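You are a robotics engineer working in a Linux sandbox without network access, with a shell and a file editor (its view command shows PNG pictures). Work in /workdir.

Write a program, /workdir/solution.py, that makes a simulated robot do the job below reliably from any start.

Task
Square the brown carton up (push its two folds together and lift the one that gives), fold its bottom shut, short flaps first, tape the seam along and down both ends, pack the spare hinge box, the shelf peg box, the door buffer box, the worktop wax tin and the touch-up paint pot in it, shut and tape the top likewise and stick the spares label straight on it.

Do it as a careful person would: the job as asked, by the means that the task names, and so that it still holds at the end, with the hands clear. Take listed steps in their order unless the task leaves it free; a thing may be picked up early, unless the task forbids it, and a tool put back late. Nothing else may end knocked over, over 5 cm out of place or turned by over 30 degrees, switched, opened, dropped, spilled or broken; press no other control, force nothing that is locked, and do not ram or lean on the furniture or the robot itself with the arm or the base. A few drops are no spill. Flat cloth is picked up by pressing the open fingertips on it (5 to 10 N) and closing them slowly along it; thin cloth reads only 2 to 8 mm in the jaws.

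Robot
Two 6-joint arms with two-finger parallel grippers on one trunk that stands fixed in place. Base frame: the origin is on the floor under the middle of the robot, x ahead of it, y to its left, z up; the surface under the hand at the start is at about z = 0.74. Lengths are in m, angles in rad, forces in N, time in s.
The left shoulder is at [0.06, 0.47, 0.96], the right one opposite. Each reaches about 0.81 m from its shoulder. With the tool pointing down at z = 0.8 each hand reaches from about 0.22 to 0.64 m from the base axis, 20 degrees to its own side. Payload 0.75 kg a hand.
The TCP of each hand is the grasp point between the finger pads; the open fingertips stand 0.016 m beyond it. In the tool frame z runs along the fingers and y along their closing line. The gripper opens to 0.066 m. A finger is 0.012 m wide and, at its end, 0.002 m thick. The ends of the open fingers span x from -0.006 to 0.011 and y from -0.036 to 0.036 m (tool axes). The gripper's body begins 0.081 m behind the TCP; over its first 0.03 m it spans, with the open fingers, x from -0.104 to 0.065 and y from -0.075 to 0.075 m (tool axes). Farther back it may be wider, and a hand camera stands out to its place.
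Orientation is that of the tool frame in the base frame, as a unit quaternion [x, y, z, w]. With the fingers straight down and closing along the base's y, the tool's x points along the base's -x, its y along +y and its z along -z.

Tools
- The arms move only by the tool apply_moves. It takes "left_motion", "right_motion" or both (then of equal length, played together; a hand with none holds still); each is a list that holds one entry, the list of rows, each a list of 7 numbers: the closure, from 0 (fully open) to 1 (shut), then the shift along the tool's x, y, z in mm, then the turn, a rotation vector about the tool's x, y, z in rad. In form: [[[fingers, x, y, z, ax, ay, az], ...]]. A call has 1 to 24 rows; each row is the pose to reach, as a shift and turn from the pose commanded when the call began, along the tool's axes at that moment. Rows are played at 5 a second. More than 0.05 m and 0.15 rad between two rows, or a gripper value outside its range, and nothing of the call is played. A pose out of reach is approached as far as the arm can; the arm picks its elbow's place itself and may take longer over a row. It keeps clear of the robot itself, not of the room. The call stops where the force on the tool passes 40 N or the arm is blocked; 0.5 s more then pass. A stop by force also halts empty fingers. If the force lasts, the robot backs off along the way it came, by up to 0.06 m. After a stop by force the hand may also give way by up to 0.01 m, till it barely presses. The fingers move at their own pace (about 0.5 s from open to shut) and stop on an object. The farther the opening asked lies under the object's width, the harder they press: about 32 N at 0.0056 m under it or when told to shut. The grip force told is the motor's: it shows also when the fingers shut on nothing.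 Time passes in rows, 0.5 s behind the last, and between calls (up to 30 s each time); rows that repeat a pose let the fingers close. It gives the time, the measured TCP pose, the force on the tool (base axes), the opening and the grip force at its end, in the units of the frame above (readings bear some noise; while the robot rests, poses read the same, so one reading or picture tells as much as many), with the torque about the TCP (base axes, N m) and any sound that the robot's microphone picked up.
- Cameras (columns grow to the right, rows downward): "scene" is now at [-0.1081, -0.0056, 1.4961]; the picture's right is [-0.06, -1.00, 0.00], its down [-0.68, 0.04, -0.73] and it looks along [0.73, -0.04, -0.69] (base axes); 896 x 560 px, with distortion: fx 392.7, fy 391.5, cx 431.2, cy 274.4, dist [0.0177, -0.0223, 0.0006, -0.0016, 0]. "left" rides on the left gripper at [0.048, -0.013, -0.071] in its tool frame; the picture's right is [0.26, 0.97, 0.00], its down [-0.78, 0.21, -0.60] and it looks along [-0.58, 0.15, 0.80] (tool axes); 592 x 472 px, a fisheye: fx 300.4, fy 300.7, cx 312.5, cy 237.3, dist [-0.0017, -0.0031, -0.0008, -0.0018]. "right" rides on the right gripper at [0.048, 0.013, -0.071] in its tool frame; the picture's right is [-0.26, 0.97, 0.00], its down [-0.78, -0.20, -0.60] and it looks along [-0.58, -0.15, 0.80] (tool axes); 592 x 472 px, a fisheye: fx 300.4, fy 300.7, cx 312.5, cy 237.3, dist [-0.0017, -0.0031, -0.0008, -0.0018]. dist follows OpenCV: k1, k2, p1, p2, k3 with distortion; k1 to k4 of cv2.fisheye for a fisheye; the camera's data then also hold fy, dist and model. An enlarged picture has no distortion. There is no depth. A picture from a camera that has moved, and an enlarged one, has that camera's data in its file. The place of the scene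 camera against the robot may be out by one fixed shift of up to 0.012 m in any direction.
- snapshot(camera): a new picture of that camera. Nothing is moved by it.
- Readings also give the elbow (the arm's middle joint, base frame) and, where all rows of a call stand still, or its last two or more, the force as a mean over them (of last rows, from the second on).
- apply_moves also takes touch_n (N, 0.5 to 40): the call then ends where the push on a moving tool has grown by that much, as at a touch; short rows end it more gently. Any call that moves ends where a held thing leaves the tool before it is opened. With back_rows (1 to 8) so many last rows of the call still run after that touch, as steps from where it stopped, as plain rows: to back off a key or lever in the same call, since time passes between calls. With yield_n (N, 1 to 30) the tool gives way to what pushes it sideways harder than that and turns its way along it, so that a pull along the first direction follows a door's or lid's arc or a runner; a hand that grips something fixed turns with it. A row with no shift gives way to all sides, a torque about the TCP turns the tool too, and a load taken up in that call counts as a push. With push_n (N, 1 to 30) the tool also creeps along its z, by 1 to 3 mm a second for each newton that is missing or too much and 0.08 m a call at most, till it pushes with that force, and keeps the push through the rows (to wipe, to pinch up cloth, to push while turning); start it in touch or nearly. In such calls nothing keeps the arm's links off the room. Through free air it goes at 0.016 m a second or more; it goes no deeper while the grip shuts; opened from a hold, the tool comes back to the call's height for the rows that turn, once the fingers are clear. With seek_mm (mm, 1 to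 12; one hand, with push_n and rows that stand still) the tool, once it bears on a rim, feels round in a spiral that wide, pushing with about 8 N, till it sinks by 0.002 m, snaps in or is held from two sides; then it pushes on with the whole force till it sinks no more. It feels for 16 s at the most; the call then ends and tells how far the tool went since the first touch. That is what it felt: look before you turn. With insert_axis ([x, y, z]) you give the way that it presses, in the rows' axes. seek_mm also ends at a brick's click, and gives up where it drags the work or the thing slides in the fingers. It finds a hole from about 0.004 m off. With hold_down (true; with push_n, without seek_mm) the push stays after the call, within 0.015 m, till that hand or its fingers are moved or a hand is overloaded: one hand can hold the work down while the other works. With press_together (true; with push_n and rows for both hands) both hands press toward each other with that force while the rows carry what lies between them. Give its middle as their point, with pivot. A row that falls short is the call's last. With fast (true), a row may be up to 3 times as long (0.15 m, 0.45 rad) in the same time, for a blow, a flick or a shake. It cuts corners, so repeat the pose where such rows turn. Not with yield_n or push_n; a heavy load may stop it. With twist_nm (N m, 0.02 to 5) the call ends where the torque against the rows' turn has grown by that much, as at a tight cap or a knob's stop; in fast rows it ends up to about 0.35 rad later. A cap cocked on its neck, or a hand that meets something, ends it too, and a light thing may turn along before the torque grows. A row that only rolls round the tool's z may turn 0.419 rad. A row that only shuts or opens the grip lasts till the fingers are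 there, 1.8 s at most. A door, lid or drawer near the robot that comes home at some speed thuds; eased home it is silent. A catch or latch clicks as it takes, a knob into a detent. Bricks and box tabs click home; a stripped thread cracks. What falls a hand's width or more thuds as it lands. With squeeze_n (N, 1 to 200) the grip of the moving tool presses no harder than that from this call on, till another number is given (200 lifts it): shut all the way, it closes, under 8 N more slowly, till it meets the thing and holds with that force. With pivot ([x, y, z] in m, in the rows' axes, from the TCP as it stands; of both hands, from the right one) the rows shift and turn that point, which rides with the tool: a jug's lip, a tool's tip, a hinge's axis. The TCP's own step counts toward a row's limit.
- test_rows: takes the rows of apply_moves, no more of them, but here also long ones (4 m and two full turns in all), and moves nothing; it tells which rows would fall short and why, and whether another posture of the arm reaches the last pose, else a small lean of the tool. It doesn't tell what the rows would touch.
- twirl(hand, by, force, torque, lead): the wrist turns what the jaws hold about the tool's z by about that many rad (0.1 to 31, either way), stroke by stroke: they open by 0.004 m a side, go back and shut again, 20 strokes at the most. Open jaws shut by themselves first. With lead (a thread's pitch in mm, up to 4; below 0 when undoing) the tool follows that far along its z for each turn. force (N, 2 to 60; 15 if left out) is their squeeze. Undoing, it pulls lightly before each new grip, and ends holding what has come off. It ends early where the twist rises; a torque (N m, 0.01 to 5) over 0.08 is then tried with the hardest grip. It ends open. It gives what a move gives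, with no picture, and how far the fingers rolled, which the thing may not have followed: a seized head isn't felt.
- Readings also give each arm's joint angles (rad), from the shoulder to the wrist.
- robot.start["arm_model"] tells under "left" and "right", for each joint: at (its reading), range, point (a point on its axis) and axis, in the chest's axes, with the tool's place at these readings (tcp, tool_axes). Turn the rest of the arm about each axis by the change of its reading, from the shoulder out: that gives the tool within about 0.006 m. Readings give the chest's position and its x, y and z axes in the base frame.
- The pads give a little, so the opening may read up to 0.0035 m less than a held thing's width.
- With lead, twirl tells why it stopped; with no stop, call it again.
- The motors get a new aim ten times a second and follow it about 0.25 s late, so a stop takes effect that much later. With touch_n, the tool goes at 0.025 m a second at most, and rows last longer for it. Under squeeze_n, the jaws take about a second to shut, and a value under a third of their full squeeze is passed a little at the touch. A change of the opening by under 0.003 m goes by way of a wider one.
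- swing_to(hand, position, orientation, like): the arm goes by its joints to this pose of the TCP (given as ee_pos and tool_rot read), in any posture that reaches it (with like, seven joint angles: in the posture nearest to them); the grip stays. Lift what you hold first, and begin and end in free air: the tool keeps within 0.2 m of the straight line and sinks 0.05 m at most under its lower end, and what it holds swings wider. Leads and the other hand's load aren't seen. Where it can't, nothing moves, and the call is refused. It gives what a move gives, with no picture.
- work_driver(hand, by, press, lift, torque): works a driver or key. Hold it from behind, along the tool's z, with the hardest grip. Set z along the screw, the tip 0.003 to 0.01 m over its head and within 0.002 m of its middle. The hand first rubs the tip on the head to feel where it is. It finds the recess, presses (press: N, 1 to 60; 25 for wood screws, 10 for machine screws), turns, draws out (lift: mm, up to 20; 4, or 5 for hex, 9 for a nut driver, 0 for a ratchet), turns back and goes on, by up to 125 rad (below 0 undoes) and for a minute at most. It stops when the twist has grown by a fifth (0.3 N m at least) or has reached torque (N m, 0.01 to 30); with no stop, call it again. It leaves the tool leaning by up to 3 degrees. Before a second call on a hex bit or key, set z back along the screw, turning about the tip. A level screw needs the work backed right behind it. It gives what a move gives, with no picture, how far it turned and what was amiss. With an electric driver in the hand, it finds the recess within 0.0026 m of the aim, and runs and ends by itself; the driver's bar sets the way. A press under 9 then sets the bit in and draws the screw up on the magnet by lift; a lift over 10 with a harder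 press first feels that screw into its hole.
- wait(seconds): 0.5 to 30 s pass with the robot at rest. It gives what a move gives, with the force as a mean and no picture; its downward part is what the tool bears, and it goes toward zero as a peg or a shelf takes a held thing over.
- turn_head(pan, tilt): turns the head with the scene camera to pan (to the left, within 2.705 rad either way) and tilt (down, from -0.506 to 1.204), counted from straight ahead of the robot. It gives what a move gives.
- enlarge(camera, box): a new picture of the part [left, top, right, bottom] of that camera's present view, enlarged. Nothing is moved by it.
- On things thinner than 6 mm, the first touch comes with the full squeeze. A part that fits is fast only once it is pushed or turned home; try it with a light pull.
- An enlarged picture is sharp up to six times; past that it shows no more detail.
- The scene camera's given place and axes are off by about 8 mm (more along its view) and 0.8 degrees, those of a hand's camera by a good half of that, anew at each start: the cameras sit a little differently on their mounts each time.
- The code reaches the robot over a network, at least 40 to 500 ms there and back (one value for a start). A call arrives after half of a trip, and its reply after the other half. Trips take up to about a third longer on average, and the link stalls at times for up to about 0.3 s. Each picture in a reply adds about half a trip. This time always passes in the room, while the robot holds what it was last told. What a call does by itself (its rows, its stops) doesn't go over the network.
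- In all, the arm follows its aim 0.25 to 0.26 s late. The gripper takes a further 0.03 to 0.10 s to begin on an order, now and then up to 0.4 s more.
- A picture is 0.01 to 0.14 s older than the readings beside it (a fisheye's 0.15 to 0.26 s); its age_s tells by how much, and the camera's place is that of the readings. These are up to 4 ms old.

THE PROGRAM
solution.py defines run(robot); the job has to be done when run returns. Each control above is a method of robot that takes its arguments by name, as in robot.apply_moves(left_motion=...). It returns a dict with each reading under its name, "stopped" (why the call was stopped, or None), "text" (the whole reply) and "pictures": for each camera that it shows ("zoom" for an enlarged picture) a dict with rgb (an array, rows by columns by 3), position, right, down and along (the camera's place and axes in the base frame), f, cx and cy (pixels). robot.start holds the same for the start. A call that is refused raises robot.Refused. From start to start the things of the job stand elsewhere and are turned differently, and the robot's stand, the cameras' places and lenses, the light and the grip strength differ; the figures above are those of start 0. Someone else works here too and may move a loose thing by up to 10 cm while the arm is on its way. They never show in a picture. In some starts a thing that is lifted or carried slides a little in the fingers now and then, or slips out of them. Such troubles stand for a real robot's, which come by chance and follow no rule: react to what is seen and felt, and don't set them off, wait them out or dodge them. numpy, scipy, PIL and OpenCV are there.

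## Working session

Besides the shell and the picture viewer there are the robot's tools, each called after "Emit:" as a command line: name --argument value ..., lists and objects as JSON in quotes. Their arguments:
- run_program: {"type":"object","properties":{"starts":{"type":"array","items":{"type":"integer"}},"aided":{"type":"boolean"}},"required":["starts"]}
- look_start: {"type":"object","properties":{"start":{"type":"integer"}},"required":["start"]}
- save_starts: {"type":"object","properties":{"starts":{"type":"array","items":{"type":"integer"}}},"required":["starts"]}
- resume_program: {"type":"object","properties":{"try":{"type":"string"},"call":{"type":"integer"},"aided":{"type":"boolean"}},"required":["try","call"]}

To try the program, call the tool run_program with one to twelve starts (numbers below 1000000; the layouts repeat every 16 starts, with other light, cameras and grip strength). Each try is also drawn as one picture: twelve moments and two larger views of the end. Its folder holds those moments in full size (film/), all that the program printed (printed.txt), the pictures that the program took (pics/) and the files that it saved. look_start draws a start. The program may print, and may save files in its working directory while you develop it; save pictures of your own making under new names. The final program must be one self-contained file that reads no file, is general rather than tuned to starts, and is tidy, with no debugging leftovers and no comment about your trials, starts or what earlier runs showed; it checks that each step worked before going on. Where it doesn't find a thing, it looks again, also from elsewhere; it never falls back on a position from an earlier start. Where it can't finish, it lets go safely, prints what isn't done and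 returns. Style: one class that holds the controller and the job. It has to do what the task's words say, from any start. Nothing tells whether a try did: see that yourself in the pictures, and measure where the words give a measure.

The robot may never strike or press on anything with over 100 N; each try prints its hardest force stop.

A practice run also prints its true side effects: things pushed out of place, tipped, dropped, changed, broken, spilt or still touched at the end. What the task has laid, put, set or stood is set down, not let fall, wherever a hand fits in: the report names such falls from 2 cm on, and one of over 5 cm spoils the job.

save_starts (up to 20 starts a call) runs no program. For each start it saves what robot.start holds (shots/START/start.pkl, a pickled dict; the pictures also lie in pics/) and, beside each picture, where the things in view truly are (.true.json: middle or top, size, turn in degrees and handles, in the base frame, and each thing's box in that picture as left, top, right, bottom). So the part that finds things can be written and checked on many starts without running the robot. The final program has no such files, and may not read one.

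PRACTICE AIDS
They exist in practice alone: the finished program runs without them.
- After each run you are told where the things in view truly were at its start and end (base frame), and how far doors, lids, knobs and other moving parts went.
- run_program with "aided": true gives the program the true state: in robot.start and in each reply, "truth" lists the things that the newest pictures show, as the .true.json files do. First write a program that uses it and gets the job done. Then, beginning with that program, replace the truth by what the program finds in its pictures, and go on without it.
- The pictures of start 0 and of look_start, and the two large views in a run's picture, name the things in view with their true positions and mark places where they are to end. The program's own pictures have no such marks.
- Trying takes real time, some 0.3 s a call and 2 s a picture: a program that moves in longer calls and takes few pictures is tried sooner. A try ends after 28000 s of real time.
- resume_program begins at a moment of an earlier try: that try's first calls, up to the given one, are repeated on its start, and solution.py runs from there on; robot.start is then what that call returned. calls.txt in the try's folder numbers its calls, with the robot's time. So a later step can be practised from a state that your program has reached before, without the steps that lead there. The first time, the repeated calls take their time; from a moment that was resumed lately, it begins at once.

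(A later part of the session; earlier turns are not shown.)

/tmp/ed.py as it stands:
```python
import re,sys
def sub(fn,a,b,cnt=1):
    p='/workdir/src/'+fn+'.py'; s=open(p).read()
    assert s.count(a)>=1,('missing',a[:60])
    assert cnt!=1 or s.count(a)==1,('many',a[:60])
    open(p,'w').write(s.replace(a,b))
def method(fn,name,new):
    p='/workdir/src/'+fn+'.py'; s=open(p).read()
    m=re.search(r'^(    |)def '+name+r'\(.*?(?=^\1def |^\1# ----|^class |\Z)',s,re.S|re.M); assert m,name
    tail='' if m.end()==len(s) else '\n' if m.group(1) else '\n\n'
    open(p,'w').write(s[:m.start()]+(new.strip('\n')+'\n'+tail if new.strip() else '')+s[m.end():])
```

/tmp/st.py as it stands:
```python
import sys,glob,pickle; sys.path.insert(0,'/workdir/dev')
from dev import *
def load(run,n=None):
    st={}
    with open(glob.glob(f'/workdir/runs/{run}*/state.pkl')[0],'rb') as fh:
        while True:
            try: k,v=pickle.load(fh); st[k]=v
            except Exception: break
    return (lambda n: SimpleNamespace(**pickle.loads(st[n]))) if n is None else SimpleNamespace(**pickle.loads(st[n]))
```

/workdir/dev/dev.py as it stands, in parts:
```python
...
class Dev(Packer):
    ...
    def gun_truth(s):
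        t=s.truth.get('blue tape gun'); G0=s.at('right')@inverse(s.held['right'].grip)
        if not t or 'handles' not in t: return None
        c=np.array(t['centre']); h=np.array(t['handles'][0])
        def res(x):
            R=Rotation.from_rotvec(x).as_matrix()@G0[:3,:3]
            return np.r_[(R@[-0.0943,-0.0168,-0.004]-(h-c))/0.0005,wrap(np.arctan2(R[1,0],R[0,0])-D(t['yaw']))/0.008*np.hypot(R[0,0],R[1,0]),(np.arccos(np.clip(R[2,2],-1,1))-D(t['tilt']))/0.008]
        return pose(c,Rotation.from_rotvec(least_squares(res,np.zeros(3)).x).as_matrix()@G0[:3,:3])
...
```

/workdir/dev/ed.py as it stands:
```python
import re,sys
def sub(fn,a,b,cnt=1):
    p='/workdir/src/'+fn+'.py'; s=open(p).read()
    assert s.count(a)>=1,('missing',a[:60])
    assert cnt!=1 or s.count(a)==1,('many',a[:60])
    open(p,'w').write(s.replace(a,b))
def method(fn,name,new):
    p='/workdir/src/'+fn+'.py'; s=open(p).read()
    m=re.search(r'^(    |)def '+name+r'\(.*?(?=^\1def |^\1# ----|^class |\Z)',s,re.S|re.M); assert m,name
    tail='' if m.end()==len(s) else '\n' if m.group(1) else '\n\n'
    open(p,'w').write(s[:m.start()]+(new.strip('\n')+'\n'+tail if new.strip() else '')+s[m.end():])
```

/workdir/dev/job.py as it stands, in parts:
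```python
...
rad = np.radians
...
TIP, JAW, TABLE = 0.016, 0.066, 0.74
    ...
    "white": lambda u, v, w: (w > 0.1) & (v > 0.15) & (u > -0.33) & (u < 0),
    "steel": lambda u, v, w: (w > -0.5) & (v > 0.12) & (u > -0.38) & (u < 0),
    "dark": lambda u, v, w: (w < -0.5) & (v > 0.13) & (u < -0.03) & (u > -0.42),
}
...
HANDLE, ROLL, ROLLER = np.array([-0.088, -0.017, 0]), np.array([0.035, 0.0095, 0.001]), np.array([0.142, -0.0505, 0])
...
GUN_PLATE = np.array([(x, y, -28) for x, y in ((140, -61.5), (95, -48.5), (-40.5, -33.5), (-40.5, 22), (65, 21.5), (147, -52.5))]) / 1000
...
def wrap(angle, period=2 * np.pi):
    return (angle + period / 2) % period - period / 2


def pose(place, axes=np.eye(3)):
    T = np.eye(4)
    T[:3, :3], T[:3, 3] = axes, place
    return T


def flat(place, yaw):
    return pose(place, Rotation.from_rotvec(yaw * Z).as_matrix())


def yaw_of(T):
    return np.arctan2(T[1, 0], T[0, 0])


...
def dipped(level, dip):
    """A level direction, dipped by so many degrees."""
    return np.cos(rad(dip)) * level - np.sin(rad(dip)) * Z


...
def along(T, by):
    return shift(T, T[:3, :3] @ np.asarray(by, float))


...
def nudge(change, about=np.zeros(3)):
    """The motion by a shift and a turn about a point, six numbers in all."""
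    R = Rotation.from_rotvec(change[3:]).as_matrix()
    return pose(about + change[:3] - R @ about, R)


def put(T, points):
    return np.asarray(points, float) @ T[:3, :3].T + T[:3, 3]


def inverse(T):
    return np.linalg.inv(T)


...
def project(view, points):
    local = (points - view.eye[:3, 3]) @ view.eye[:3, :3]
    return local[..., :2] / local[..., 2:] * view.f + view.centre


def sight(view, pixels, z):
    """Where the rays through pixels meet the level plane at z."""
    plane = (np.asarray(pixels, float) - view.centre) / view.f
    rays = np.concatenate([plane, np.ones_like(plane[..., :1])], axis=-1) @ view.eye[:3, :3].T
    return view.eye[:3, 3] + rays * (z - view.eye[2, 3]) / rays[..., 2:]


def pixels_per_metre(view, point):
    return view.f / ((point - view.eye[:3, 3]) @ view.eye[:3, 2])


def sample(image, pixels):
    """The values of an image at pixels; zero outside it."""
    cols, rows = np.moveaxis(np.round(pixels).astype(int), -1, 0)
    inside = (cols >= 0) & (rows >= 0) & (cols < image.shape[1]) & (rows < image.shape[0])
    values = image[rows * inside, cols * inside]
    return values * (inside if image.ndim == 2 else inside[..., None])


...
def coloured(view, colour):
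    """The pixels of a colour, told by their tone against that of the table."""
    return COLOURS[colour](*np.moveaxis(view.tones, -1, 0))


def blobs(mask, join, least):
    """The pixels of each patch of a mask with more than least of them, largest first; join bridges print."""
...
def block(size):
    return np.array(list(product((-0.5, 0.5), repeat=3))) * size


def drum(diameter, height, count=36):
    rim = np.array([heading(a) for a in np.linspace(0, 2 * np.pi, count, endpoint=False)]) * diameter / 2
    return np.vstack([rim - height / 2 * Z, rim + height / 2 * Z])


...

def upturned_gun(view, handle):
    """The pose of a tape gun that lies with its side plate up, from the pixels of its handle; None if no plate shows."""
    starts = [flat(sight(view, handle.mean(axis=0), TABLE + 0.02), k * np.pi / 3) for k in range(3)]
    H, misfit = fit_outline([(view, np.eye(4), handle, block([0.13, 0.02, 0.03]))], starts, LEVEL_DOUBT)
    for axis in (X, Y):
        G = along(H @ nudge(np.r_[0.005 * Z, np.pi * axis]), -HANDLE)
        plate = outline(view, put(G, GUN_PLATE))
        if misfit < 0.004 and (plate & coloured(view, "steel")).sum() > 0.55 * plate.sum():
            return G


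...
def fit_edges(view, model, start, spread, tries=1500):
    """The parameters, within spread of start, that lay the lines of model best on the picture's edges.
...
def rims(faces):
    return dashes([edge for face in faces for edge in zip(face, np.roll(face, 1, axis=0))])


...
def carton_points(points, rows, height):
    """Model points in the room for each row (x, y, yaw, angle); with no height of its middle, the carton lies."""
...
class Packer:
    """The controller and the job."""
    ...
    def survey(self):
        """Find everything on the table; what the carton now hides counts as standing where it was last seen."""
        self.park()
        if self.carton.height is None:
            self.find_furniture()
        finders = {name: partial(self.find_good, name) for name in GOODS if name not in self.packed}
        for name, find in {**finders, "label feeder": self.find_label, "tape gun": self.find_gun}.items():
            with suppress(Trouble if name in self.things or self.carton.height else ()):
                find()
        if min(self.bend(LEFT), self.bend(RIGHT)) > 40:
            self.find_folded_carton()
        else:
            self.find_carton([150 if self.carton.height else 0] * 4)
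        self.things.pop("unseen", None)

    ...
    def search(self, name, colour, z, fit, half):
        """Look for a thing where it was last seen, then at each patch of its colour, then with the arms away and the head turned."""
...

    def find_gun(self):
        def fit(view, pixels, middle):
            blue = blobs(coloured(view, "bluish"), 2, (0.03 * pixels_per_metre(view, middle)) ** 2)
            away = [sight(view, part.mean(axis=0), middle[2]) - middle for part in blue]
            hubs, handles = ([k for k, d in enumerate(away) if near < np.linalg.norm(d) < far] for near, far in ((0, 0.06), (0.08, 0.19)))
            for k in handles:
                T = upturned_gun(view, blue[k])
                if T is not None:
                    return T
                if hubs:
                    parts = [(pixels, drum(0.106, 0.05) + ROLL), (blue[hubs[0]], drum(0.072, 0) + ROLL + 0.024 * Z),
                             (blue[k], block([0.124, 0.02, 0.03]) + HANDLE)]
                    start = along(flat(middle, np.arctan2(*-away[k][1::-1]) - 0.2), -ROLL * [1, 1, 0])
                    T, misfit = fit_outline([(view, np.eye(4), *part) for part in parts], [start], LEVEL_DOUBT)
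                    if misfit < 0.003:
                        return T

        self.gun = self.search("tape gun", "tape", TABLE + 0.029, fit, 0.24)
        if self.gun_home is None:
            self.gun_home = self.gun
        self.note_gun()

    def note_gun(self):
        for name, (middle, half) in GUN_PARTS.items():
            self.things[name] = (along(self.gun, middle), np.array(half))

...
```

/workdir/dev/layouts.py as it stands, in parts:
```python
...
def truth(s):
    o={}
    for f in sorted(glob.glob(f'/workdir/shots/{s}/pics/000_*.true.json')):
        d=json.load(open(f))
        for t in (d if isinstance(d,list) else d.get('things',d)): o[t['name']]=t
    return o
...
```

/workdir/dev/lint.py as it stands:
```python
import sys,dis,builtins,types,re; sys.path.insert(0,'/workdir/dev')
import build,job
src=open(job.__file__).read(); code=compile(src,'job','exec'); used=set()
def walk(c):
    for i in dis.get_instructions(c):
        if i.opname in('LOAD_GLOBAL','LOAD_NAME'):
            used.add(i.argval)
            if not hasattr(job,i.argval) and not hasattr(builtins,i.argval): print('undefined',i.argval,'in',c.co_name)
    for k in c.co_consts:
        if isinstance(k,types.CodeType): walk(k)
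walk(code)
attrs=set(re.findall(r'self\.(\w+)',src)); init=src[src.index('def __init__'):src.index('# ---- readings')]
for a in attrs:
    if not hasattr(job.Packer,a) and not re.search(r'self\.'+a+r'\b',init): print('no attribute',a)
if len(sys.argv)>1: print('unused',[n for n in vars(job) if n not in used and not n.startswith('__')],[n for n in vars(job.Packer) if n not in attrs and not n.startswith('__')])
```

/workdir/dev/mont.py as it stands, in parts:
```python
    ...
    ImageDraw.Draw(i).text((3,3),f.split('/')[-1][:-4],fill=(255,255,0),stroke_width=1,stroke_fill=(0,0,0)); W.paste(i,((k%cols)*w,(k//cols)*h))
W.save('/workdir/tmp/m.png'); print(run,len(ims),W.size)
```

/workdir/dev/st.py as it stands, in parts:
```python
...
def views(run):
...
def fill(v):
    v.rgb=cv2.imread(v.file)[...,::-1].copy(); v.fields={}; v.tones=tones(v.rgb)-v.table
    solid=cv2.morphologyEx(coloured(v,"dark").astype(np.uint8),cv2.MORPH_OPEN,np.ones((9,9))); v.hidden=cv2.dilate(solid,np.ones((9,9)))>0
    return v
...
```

```bash
cd /workdir; cat > /tmp/g4.py <<'EOF'
import sys; sys.path.insert(0,'/workdir/dev')
from st import *
out=[]
for run,a,b in ((52,450,474),(56,490,514),(60,534,561),(61,431,440),(62,386,410),(63,461,487)):
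    V=views(f'142_start{run}'); L=[v for n,v in V.items() if a<n<=b]
    t=next((v.truth['blue tape gun'] for v in L if 'blue tape gun' in v.truth),None)
    print(run,[(v.n,v.half) for v in L][:7],t and (t['centre'],t['yaw'],t['tilt'],t.get('handles')))
    c=np.array(t['centre']) if t else np.array([0.45,-0.6,0.77])
    v=min((v for v in L if v.half<0.3),key=lambda v:np.linalg.norm(v.middle-c)+0.003*(v.n-a))
    i=cv2.imread(v.file); i=cv2.resize(i,(520,416),interpolation=cv2.INTER_AREA); cv2.putText(i,f'{run}:{v.n}',(4,16),0,0.5,(0,255,255),2); out.append(i)
cv2.imwrite('/workdir/tmp/m.png',np.vstack([np.hstack(out[:3]),np.hstack(out[3:])]))
EOF
OMP_NUM_THREADS=1 python3 /tmp/g4.py
```

```text
52 [(459, 0.66), (460, 0.24), (461, 0.24), (462, 0.24), (465, 0.66), (466, 0.24), (469, 0.66)] ([0.404, -0.794, 0.767], 99.0, 176, [[0.402, -0.889, 0.761]])
56 [(500, 0.66), (501, 0.24), (502, 0.24), (505, 0.66), (506, 0.24), (507, 0.24), (510, 0.66)] ([0.321, -0.467, 0.77], -17.0, 5, [[0.227, -0.456, 0.761]])
60 [(542, 0.66), (543, 0.24), (544, 0.24), (545, 0.24), (546, 0.24), (549, 0.66), (550, 0.24)] None
61 [] NoneTraceback (most recent call last):
  File "/tmp/g4.py", line 9, in <module>
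    v=min((v for v in L if v.half<0.3),key=lambda v:np.linalg.norm(v.middle-c)+0.003*(v.n-a))
ValueError: min() iterable argument is empty
```

View /workdir/tmp/m.png

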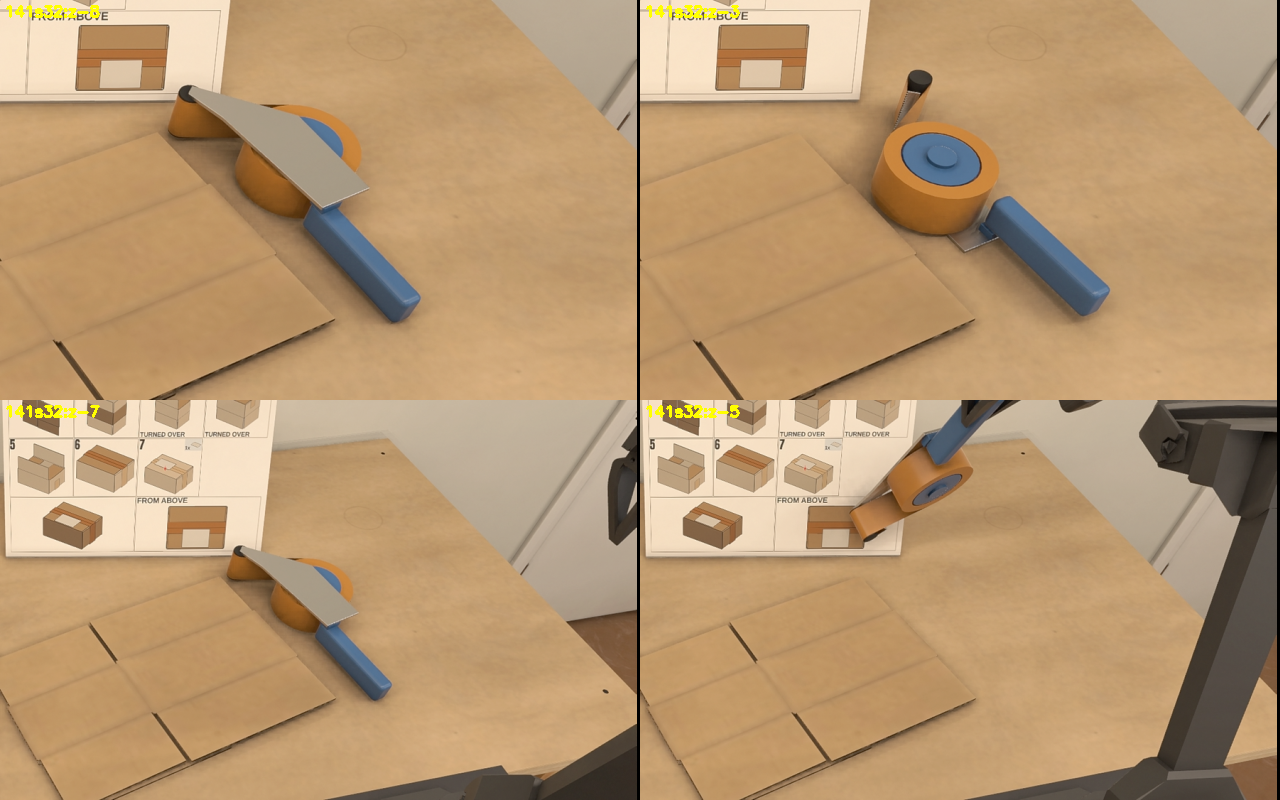

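```bash
cd /workdir; sed -i 's/(61,431,440)/(61,431,450)/' /tmp/g4.py; OMP_NUM_THREADS=1 python3 /tmp/g4.py | tail -3
```

```text
61 [(441, 0.66), (442, 0.24), (443, 0.24), (445, 0.14)] ([0.375, -0.518, 0.769], 7.0, 0, [[0.284, -0.546, 0.769]])
62 [(396, 0.66), (397, 0.24), (398, 0.24), (401, 0.66), (402, 0.24), (403, 0.24), (406, 0.66)] ([0.386, -0.485, 0.767], 169.0, 176, [[0.474, -0.52, 0.761]])
63 [(470, 0.66), (471, 0.24), (472, 0.24), (473, 0.24), (474, 0.24), (477, 0.66), (478, 0.24)] ([0.354, -0.659, 0.767], 6.0, 176, [[0.26, -0.651, 0.761]])
```

View /workdir/tmp/m.png

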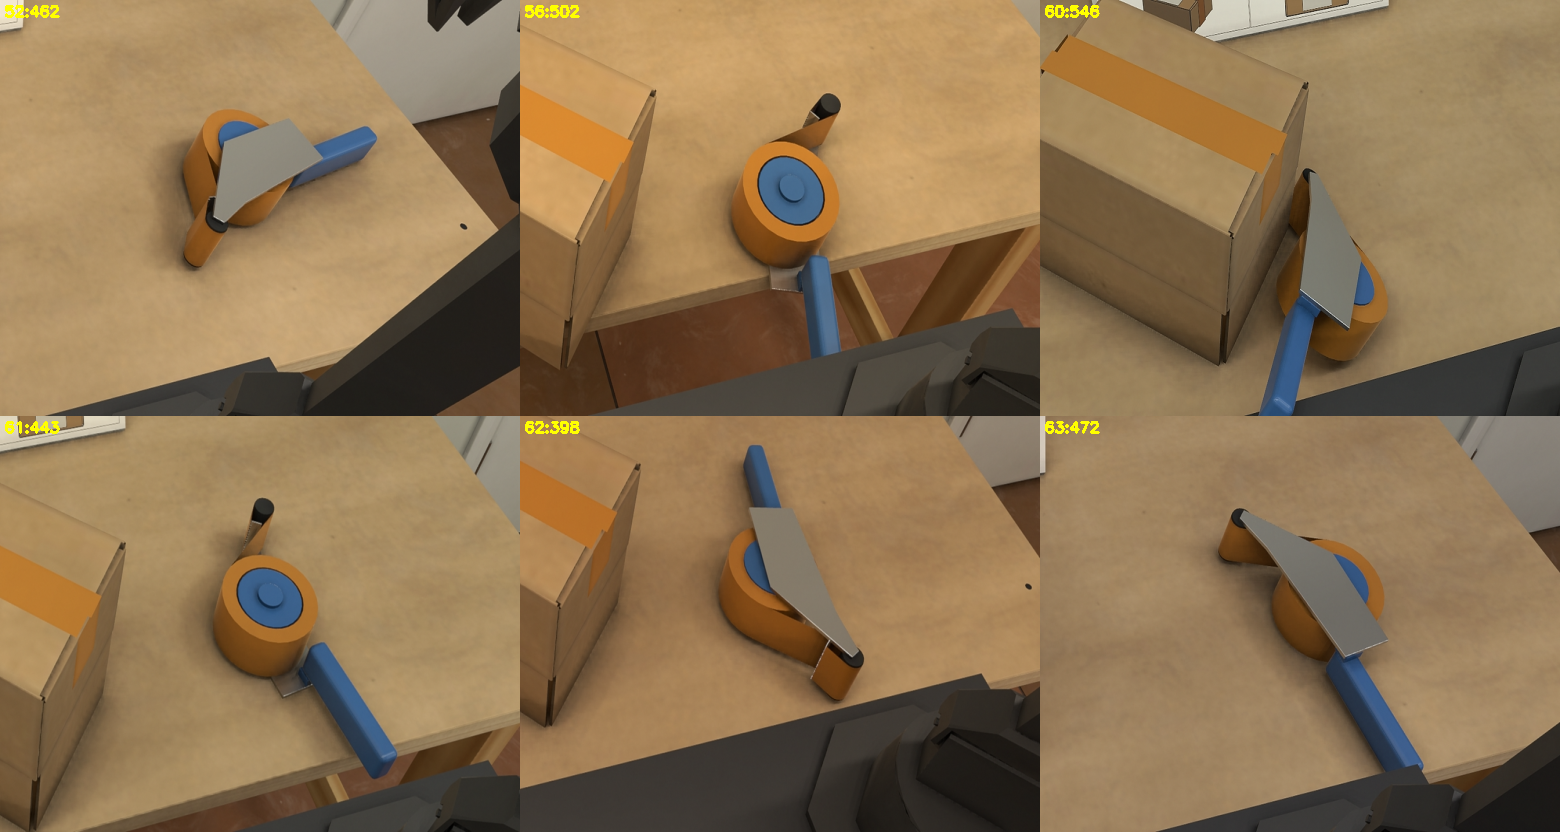

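```bash
cd /workdir; python3 dev/rq.py 142s62 380 392 right | cut -c1-330; echo; python3 dev/rq.py 142s52 447 451 right | cut -c1-330; echo; python3 dev/rq.py 142s63 457 462 right | cut -c1-330; grep -h "^  T" runs/142_start62/log.txt | tail -2;  grep -h "^  T" runs/142_start52/log.txt | tail -1;  grep -h "^  T" runs/142_start63/log.txt | tail -1; cat dev/rq.py
```

```text
380 [ 207 -347 1193] e [3 0 0] [-0.1 -0.7  1.9  0.8  1.9  0.8] g23 [ 0 -1 -5] 
381 [ 403 -373 1394] e [-46  82  -4] [-0.1 -0.5  1.8  1.7  0.7 -0.9] g22 [ 0  0 -6] 
382 [ 450 -452 1400] e [1 2 1] [-0.1 -0.5  1.8  2.1  0.3 -1.4] g22 [-2  0 -4] 
383 [ 484 -530 1324] e [2 2 2] [-0.1 -0.4  1.8  2.5 -0.2 -2.2] g22 [-2  0 -5] 
384 [ 497 -623 1031] e [ 31 -97 186] [-0.1 -0.   2.1  1.5 -0.7 -1.4] g22 [ 0  1 -2] 
385 [ 498 -530  895] e [32 -3 50] [-0.1  0.2  2.4  0.2 -0.6 -0.2] g37 [ 5 -3 31] 
386 [ 493 -527  886] e [26  0 41] [-0.1  0.2  2.4  0.2 -0.6 -0.2] g0 [ 0  0 -2] ol passed its limit at 45 N (the readings are from after the stop); the commanded pose is now the measured one
387 [ 498 -528  895] e [ 5 -1  9] [-0.1  0.2  2.4  0.2 -0.6 -0.2] g26 [ 0  1 -2] 
388 [ 467 -522  956] e [ 5 -2 13] [-0.1 -0.1  2.5  0.3 -0.5 -0.3] g26 [ 2  0 -1] 
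389 [ 467 -522  956] e [ 4 -2 13] [-0.1 -0.1  2.5  0.3 -0.5 -0.3] g26 [ 2 -2  0] 
390 [ 466 -521  956] e [ 4 -1 13] [-0.1 -0.1  2.5  0.3 -0.5 -0.3] g26 [ 2  0 -2] 
391 [ 466 -521  955] e [ 3 -1 13] [-0.1 -0.1  2.5  0.3 -0.5 -0.3] g26 [ 1 -1 -2] 
392 [ 466 -521  955] e [ 3 -1 13] [-0.1 -0.1  2.5  0.3 -0.5 -0.3] g26 [ 1  0 -1] 

447 [ 213 -355 1192] e [ 1  1 -1] [-0.1 -0.6  1.9  0.8  1.9  0.7] g22 [ 0 -2 -4] 
448 [ 420 -769 1055] e [ 25 -32 210] [-1.1  0.3  1.5  1.   1.4 -1.8] g22 [ 1 -1 -4] 
449 [ 397 -738  855] e [ 1 -2 10] [-1.1  0.5  1.9  1.2  1.1 -2.3] g0 [-1  2  0] : thud stopped in row 7 (right hand): the held thing left the tool; the commanded pose is now the measured one
450 [ 397 -738  855] e [0 0 0] [-1.1  0.5  1.9  1.2  1.1 -2.3] g0 [0 2 0] 
451 [ 398 -741  858] e [ 1 -2  3] [-1.1  0.5  1.9  1.2  1.1 -2.3] g26 [ 0 -1 -1] 

457 [ 197 -345 1194] e [ 4 -1 -1] [ 0.1 -0.8  1.9  0.6  1.7  1. ] g23 [ 0 -2 -5] 
458 [ 196 -344 1195] e [3 0 0] [ 0.1 -0.8  1.9  0.6  1.7  1. ] g23 [ 0 -1 -6] 
459 [ 423 -722 1103] e [ 25 -26 258] [-1.   0.1  1.5  1.   1.5 -1.6] g22 [ 0 -1 -2] 
460 [ 416 -714  899] e [ 18 -18  54] [-1.   0.4  1.9  1.2  1.1 -2.2] g0 [0 0 0] : thud stopped in row 8 (right hand): the held thing left the tool; the commanded pose is now the measured one
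461 [ 417 -714  901] e [0 0 2] [-1.   0.4  1.9  1.2  1.1 -2.2] g0 [-1  0 -1] 
462 [ 418 -716  909] e [ 2 -2  9] [-1.   0.4  1.9  1.2  1.2 -2.2] g26 [ 0  0 -1] 
  T374 aside est[35,-1,7]p61w0,0 true[38,-7,10]p60w3,2 g21.6 F3,4 d0 L2,24  rrr
  T379 -185,65 est[-184,3,65]p54w0,-0 true[-209,7,54]p61w5,-1 g23.0 F-1,-5 d2 L4,26  rrrrrsnap
  T446 -185,65 est[-184,5,63]p54w-0,0 true[-198,2,58]p57w4,0 g22.0 F-1,-6 d2 L10,27  rrrrrrsnap
  T457 -185,65 est[-184,2,63]p54w-0,-0 true[-244,22,47]p62w-2,2 g22.9 F-1,-5 d26 L7,25  rrrrrsnap
import sys; sys.path.insert(0,'/workdir/dev')
from st import *
# rq.py run a b [hand]: joints and remarks per call
L=load(sys.argv[1].replace('s','_start')); h=sys.argv[4] if len(sys.argv)>4 else 'right'; last=None
for n in range(int(sys.argv[2]),int(sys.argv[3])+1):
    p=Packer.__new__(Packer); p.__dict__.update(vars(L(n))); p.now=p._now
    if p.now['clock']==last: continue
    last=p.now['clock']
    t=[l for l in p.now['text'].split('\n') if not l.startswith(('clock','left_','right_','chest','head pan','stops so','left joints','right joints'))and 'f, cx' not in l]
    print(n,(p.at(h)[:3,3]*1000).round().astype(int),'e',(p.lag(h)*1000).round().astype(int),p.joints(h).round(1),f'g{p.gap(h)*1000:.0f}',np.round(p.now[h+'_ft_force']).astype(int),' '.join(t)[-110:])
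```

```bash
cd /workdir; for r in 39 45; do n=$(grep "slipped.*return_gun" runs/140_start$r/log.txt | head -1 | grep -o "^\[[0-9]*" | tr -d '['); python3 dev/rq.py 140s$r $((n-2)) $((n-1)) right | cut -c1-200; done; python3 dev/rq.py 142s56 435 439 right | cut -c1-200; python3 dev/rq.py 142s55 806 826 right | cut -c1-200;  cat > dev/mv.py <<'EOF'
import sys; sys.path.insert(0,'/workdir/dev')
from st import *
# mv.py cols w run:a-b ... : montage of the views taken in calls a..b
cols,w=int(sys.argv[1]),int(sys.argv[2]); out=[]
for a in sys.argv[3:]:
    r,ns=a.split(':'); V=views(r.replace('s','_start'))
    for part in ns.split(','):
        lo,hi=(part.split('-')*2)[:2]
        for n,v in V.items():
            if int(lo)<=n<=int(hi):
                i=cv2.resize(cv2.imread(v.file),(w,w*4//5),interpolation=cv2.INTER_AREA); cv2.putText(i,f'{r}:{n}',(4,16),0,0.5,(0,255,255),2); out.append(i)
out+=[0*out[0]]*(-len(out)%cols)
cv2.imwrite('/workdir/tmp/m.png',np.vstack([np.hstack(out[i:i+cols]) for i in range(0,len(out),cols)]))
EOF
python3 dev/mv.py 4 380 142s55:811-826
```

```text
628 [ 224 -367 1187] e [ 1  0 -1] [-0.2 -0.6  1.9  0.8  1.9  0.6] g23 [-2  0 -5] 
629 [ 332 -619 1010] e [ 13 134  71] [-0.5 -0.4  2.1  0.   1.   0.6] g0 [ 1  1 -1]  thud stopped in row 14 (right hand): the held thing left the tool; the commanded pose is now the measured one
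435 [ 427 -591  834] e [-1 -1 -1] [-0.6  0.3  2.5 -0.9 -0.7  0.4] g66 [0 1 2] 
436 [ 430 -590  765] e [2 1 0] [-0.6  0.6  2.4 -0.8 -0.8  0.1] g66 [-1  0  2] 
437 [ 431 -592  765] e [ 2 -1  0] [-0.6  0.6  2.4 -0.7 -0.9  0.1] g22 [-2 -1  1] 
438 [ 435 -593  883] e [  7  -2 -42] [-0.6  0.1  2.5 -1.1 -0.6  0.6] g0 [ 1 -1  1] stopped in row 8 (right hand): the held thing left the tool; the commanded pose is now the measured one
439 [ 436 -593  883] e [ 0  0 -1] [-0.6  0.1  2.5 -1.1 -0.6  0.6] g0 [0 0 1] 
806 [ 261 -665 1102] e [ 1 -5  2] [-0.8 -0.3  1.7 -0.   1.7 -0.8] g0 [-1  0  0] 
807 [ 260 -659 1100] e [0 1 0] [-0.8 -0.3  1.7 -0.   1.7 -0.8] g0 [ 1 -1  0] 
810 [ 299 -639  832] e [-1  4 -3] [-0.8 -0.   2.6  0.9  0.4 -1.6] g66 [0 0 1] 
811 [ 300 -644  835] e [ 1 -1  0] [-0.8 -0.   2.6  0.9  0.4 -1.6] g66 [ 0  0 -2] 
813 [ 297 -643  765] e [-3  0  0] [-0.8  0.3  2.6  1.7  0.3 -2.5] g66 [0 0 1] 
814 [ 299 -645  765] e [-1 -2  0] [-0.9  0.3  2.6  1.8  0.3 -2.5] g22 [-3  2  5] 
815 [ 299 -647  928] e [ 0 -4  3] [-0.9 -0.3  2.4  0.5  0.7 -1.1] g22 [ 1  0 -5] 
816 [ 452 -314 1234] e [ 24 -97  54] [0.1 0.1 1.  0.7 1.7 0.8] g22 [-2  0 -6] 
817 [ 429 -215 1177] e [ 2  2 -2] [0.3 0.1 1.2 0.7 1.5 1. ] g22 [ 4  1 -3] 
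819 [ 408 -171 1179] e [ 4  1 -1] [ 0.6 -0.1  1.5  0.4  1.1  1.6] g22 [ 3  2 -4] 
820 [ 403 -171 1181] e [0 0 1] [ 0.6 -0.1  1.5  0.4  1.1  1.6] g22 [ 2  2 -2] 
822 [ 453 -241 1182] e [-2 -3  3] [0.2 0.4 0.8 0.9 1.9 0.8] g22 [-3  0 -6] 
823 [ 454 -237 1178] e [-1  0 -1] [0.2 0.4 0.8 0.9 1.9 0.8] g22 [-2  1 -5] 
825 [ 415 -195 1177] e [ 2  1 -2] [ 0.4 -0.   1.4  0.6  1.3  1.3] g22 [ 3  1 -2] Traceback (most recent call last):
  File "/workdir/dev/rq.py", line 6, in <module>
    p=Packer.__new__(Packer); p.__dict__.update(vars(L(n))); p.now=p._now
                                                     ~^^^
  File "/workdir/dev/st.py", line 9, in <lambda>
    return (lambda n: SimpleNamespace(**pickle.loads(st[n]))) if n is None else SimpleNamespace(**pickle.loads(st[n]))
                                                     ~~^^^
KeyError: -2
```

View /workdir/tmp/m.png

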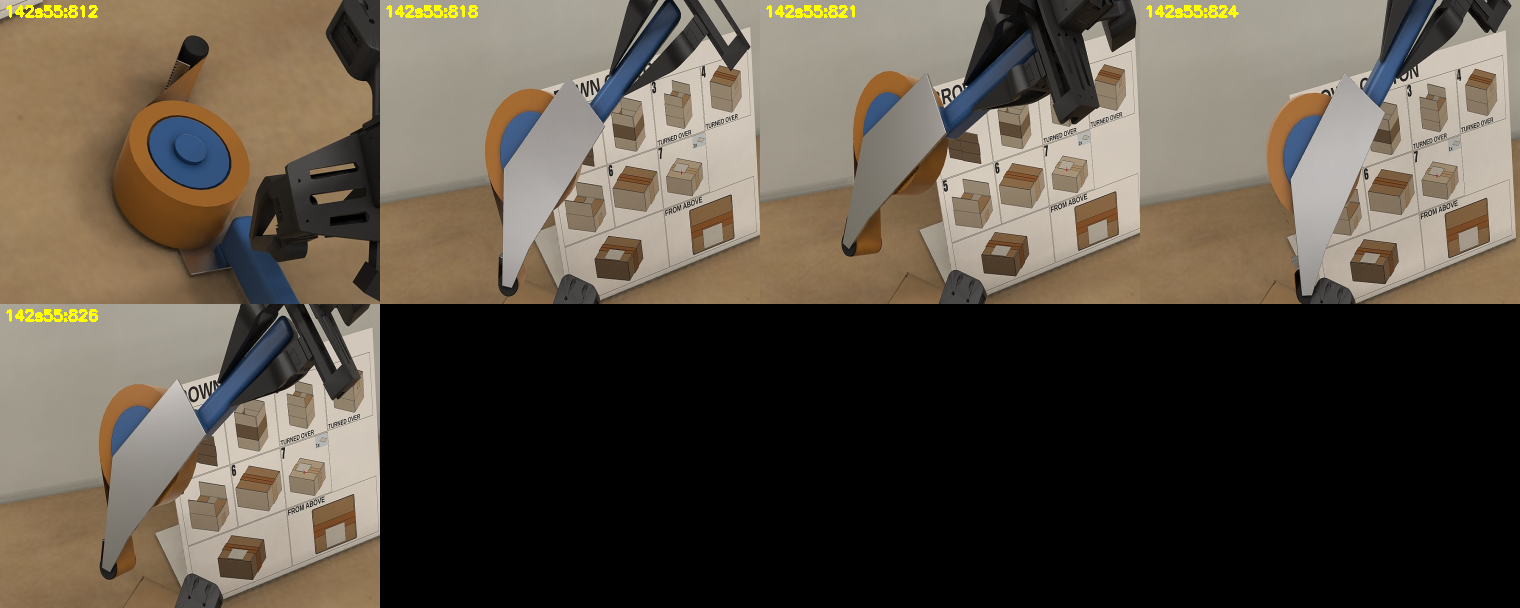

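```bash
cd /workdir; cat > /tmp/g5.py <<'EOF'
import sys; sys.path.insert(0,'/workdir/dev')
from st import *
import re
for run in (48,50,52,54,55,56,57,58,60,61,62,63):
    T=open(f'/workdir/runs/142_start{run}/log.txt').read(); L=load(f'142_start{run}'); o=f'{run}:'
    ns=[(int(n),'see') for n in re.findall(r'== see_gun  \[(\d+)\]',T)]+[(int(n),'end') for n in re.findall(r'T(\d+) -185,65',T)]+[(826,'bad')]*(run==55)
    for n,tag in sorted(ns):
        p=Dev.__new__(Dev); p.__dict__.update(vars(L(n))); p.now=p._now
        G=p.gun_truth(); h=p.held['right']; g=None if G is None else inverse(G)@p.at('right')
        d=lambda M:round(np.degrees(np.arcsin(-M[2,2])))
        if tag!='end': o+=f" | grasp {d(h.way_back[-1])} est {d(h.grip)}"
        if g is not None: o+=f" {tag} {d(g)} y{np.degrees(g[0,1]):.0f} {((g[:3,3]-GUN_GRIP)*1000).round().astype(int).tolist()}".replace(', ',',')
    print(o,'F',p.now['right_finger_force'])
EOF
OMP_NUM_THREADS=1 python3 /tmp/g5.py
```

```text
48: | grasp 36 est 30 see 29 y-0 [0,1,-5] end 30 y-6 [0,0,-4] | grasp 36 est 29 see 29 y-0 [1,1,-5] end 29 y-5 [1,-1,-6] F 32.9
50: | grasp 36 est 28 see 26 y-0 [4,3,-2] end 27 y-7 [1,2,0] | grasp 36 est 27 see 26 y-0 [2,3,-2] end 26 y-6 [-1,2,0] F 21.7
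52: | grasp 36 est 27 see 26 y0 [5,4,-6] end 25 y-2 [2,5,0] F 31.4
54: | grasp 36 est 28 see 27 y0 [4,-1,-4] end 27 y-7 [-1,0,-6] | grasp 36 est 28 see 27 y0 [3,-1,-5] end 20 y-6 [-6,-1,-8] | grasp 36 est 28 see 28 y0 [2,-1,-5] end 28 y-6 [1,-1,-7] F 30.3
55: | grasp 63 est 30 see 29 y-0 [-3,2,-7] end 30 y-8 [-7,1,-3] | grasp 63 est 31 bad -6 y0 [-8,3,-12] | grasp 63 est 28 see 28 y-1 [-4,2,-6] end 25 y-6 [-7,2,-4] F 31.3
56: | grasp 36 est 29 see 28 y-0 [-1,1,-2] end 29 y-7 [-3,-1,-2] F 26.3
57: | grasp 36 est 28 see 27 y0 [-1,0,0] end 27 y-7 [-4,-2,-3] | grasp 36 est 29 see 27 y-0 [-1,-1,0] end 27 y-6 [-4,-3,-3] F 27.6
58: | grasp 36 est 29 see 28 y0 [-1,-1,-2] end 29 y-7 [-3,-2,-5] | grasp 36 est 27 see 26 y-1 [-3,-1,1] end 21 y-6 [-8,-2,-4] F 21.5
60: | grasp 56 est 31 see 30 y-0 [-3,-1,-4] end 32 y-6 [-5,-3,-10] F 29.8
61: | grasp 36 est 29 see 27 y-1 [-2,-1,-3] end 28 y-6 [-1,-2,-5] | grasp 36 est 27 see 28 y-0 [-1,-1,-4] end 29 y-7 [-1,-1,-5] F 29.8
62: | grasp 36 est 27 see 26 y0 [2,-3,0] end 24 y-6 [-4,-3,-4] F 33.4
63: | grasp 36 est 26 see 25 y0 [2,3,-3] end 13 y-6 [-9,1,-5] F 22.5
```

```bash
cd /workdir; cat > /tmp/e4.py <<'EOF'
import sys; sys.path.insert(0,'/workdir/dev')
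from ed import *
method('20_vision','upturned_gun','''
def fit_lying_gun(view, middle, yaw, side):
    """The pose of a tape gun that lies with its roll near middle, its side plate down (1) or up (-1), and the fit."""
    lie = np.eye(4) if side > 0 else nudge(np.r_[-0.002 * Z, np.pi * dipped(X, -2)])
    hub, roll = (drum(diameter, 0)[:36] + ROLL + side * 0.025 * Z for diameter in (0.072, 0.106))
    handle = block([0.124, 0.02, 0])[[0, 2, 6, 4]] + HANDLE + side * 0.014 * Z
    lines = put(lie, rims([hub[::2], roll[::2], handle] if side > 0 else [GUN_PLATE, handle]) - ROLL * [1, 1, 0])
    row, fit = fit_edges(view, lambda rows: carton_points(lines, rows, TABLE + 0.029), [*middle[:2], yaw, np.pi / 2],
                         [0.06, 0.06, 0.6, 1e-4], 6000)
    G = along(flat([*row[:2], TABLE + 0.029], row[2]) @ lie, -ROLL * [1, 1, 0])
    blue = [sample(coloured(view, "bluish"), project(view, put(G, (rims([part])[:, 0] + part.mean(axis=0)) / 2))).mean()
            for part in (handle, hub)]
    return G, fit * (blue[0] > 0.4 and (blue[1] > 0.7) == (side > 0))
''')
method('40_eyes','find_gun','''
    def find_gun(self):
        def fit(view, _, middle):
            blue = blobs(coloured(view, "bluish"), 2, (0.025 * pixels_per_metre(view, middle)) ** 2)
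            ahead = [middle - sight(view, part.mean(axis=0), middle[2]) for part in blue]
            fits = [fit_lying_gun(view, middle, np.arctan2(way[1], way[0]) - 0.1 * side, side)
                    for way in ahead if 0.075 < np.linalg.norm(way) < 0.22 for side in (1, -1)]
            G, fit = max(fits, key=lambda pair: pair[1], default=(None, 0))
            return G if fit > 0.2 else None

        self.gun = self.search("tape gun", "tape", TABLE + 0.029, fit, 0.24)
        if self.gun_home is None:
            self.gun_home = self.gun
        self.note_gun()
''')
sub('00_head','''    "steel": lambda u, v, w: (w > -0.5) & (v > 0.12) & (u > -0.38) & (u < 0),
''','')
EOF
cp src/40_eyes.py /tmp/40_eyes_old.py; python3 /tmp/e4.py; python3 dev/lint.py; cat > /tmp/g3.py <<'EOF'
import sys; sys.path.insert(0,'/workdir/dev')
from st import *
import job,time
f0=job.fit_lying_gun; S=[]
def f1(*a):
    r=f0(*a); S.append((a[3],round(float(r[1]),2))); return r
job.fit_lying_gun=f1
cases=[('141_start32',122),('142_start52',462),('142_start56',502),('142_start60',546),('142_start61',443),('142_start62',398),('142_start63',472)]
if len(sys.argv)>1: cases=[(f'142_start{r}',None) for r in (48,50,52,54,55,56,57,58,60,61,62,63)]
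for run,n in cases:
    V=views(run); L=load(run)
    for n in [n] if n else [k for k,v in V.items() if v.half==0.24 and v.middle[1]<-0.5 and k<380][:1]:
        v=fill(V[n]); p=Packer.__new__(Packer); p.__dict__.update(vars(L(n))); old=L(n+1).gun; p.look=lambda *a:v; p.things['tape gun']=(pose(v.middle),np.ones(3)); p.patches=lambda *a:[]; p.park=lambda:0; p.face=lambda a:0
        S.clear(); t0=time.time()
        try: p.find_gun()
        except Trouble: print(run,n,'not found',S); continue
        t=v.truth.get('blue tape gun'); o=''
        for G in (p.gun,old):
            if t and G is not None: o+=f" e{((G[:3,3]-t['centre'])*1000).round()} h{((put(G,[-0.0943,-0.0168,0])-t['handles'][0])*1000).round()} {np.degrees(wrap(yaw_of(G)-rad(t['yaw']))):.1f} |"
        print(run,n,p.gun[2,2].round(),o,S,round(time.time()-t0,1))
EOF
OMP_NUM_THREADS=1 python3 /tmp/g3.py; OMP_NUM_THREADS=1 python3 /tmp/g3.py 1
```

```text
141_start32 122 -1.0  e[ 8. -3. -2.] h[ 8. -4. -3.] -0.5 | e[-19.   4.   2.] h[-11. -31.   8.] 0.3 | [(1, 0.0), (-1, 0.49)] 0.9
142_start52 462 -1.0  e[15.  5. -2.] h[16.  5. -3.] 0.3 | e[ 51. 110.   2.] h[-23. 146.   8.] -71.3 | [(1, 0.0), (-1, 0.46)] 0.9
142_start56 502 1.0  e[-0. -4. -1.] h[-1.  0.  8.] -2.0 | e[183. -99.  -1.] h[ 185. -135.    8.] 22.5 | [(1, 0.4), (-1, 0.0)] 0.9
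142_start60 546 not found [(1, 0.0), (-1, 0.0)]
142_start61 443 1.0  e[ 1. -1.  0.] h[ 0. -0.  0.] -0.5 | e[-0. -1.  0.] h[-1.  0.  0.] -0.7 | [(1, 0.55), (-1, 0.28)] 0.9
142_start62 398 -1.0  e[-4.  0. -2.] h[-4. -2. -3.] -1.4 | e[161. -44.   2.] h[-22.  -3.   8.] 177.3 | [(1, 0.0), (-1, 0.45)] 0.9
142_start63 472 -1.0  e[ 6. -3. -2.] h[ 5. -3. -3.] -0.7 | e[95. 21.  2.] h[115. -48.   8.] 23.2 | [(1, 0.0), (-1, 0.0), (1, 0.0), (-1, 0.0), (1, 0.0), (-1, 0.0), (1, 0.0), (-1, 0.45)] 3.2
142_start48 99 1.0  e[ 6. -3.  0.] h[ 4. -3.  0.] -0.2 | e[ 6. -3.  0.] h[ 4. -2.  0.] -0.4 | [(1, 0.53), (-1, 0.0)] 1.0
142_start50 98 1.0  [(1, 0.5), (-1, 0.0)] 1.0
142_start52 99 1.0  e[13.  7.  0.] h[14.  6.  0.] 1.5 | e[13.  7.  0.] h[13.  7.  0.] 0.7 | [(1, 0.58), (-1, 0.0)] 1.0
142_start54 98 1.0  e[-1. -0.  0.] h[-2.  1.  0.] 0.4 | e[-0. -1.  0.] h[-1.  1.  0.] -0.1 | [(1, 0.54), (-1, 0.25)] 1.0
142_start55 100 1.0  e[ 9. -3.  0.] h[ 8. -3.  0.] 0.2 | e[ 7. -2.  0.] h[ 6. -2.  0.] 0.0 | [(1, 0.48), (-1, 0.26)] 1.0
142_start56 99 1.0  e[ 4. -4.  0.] h[ 3. -4.  0.] 0.4 | e[ 3. -4.  0.] h[ 2. -3.  0.] -0.3 | [(1, 0.54), (-1, 0.26)] 1.0
142_start57 98 1.0  e[ 0. -4.  0.] h[ 1. -5.  0.] 0.6 | e[ 0. -5.  0.] h[-1. -4.  0.] -0.4 | [(1, 0.56), (-1, 0.0)] 1.0
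142_start58 98 1.0  e[-0. -1.  0.] h[-0. -1.  0.] -0.1 | e[-0. -1.  0.] h[-1.  0.  0.] -1.0 | [(1, 0.62), (-1, 0.0)] 1.0
142_start60 101 1.0  e[-10.  -6.   0.] h[-11.  -6.   0.] -0.5 | e[-11.  -6.  -0.] h[-12.  -5.  -0.] -0.9 | [(1, 0.52), (-1, 0.0)] 1.0
142_start61 101 1.0  [(1, 0.5), (-1, 0.0)] 1.0
142_start62 99 1.0  [(1, 0.61), (-1, 0.0)] 1.0
142_start63 100 1.0  e[11. -6.  0.] h[ 9. -5.  0.] -1.0 | e[ 8. -5. -0.] h[ 7. -5. -0.] -0.9 | [(1, 0.49), (-1, 0.0)] 0.9
```

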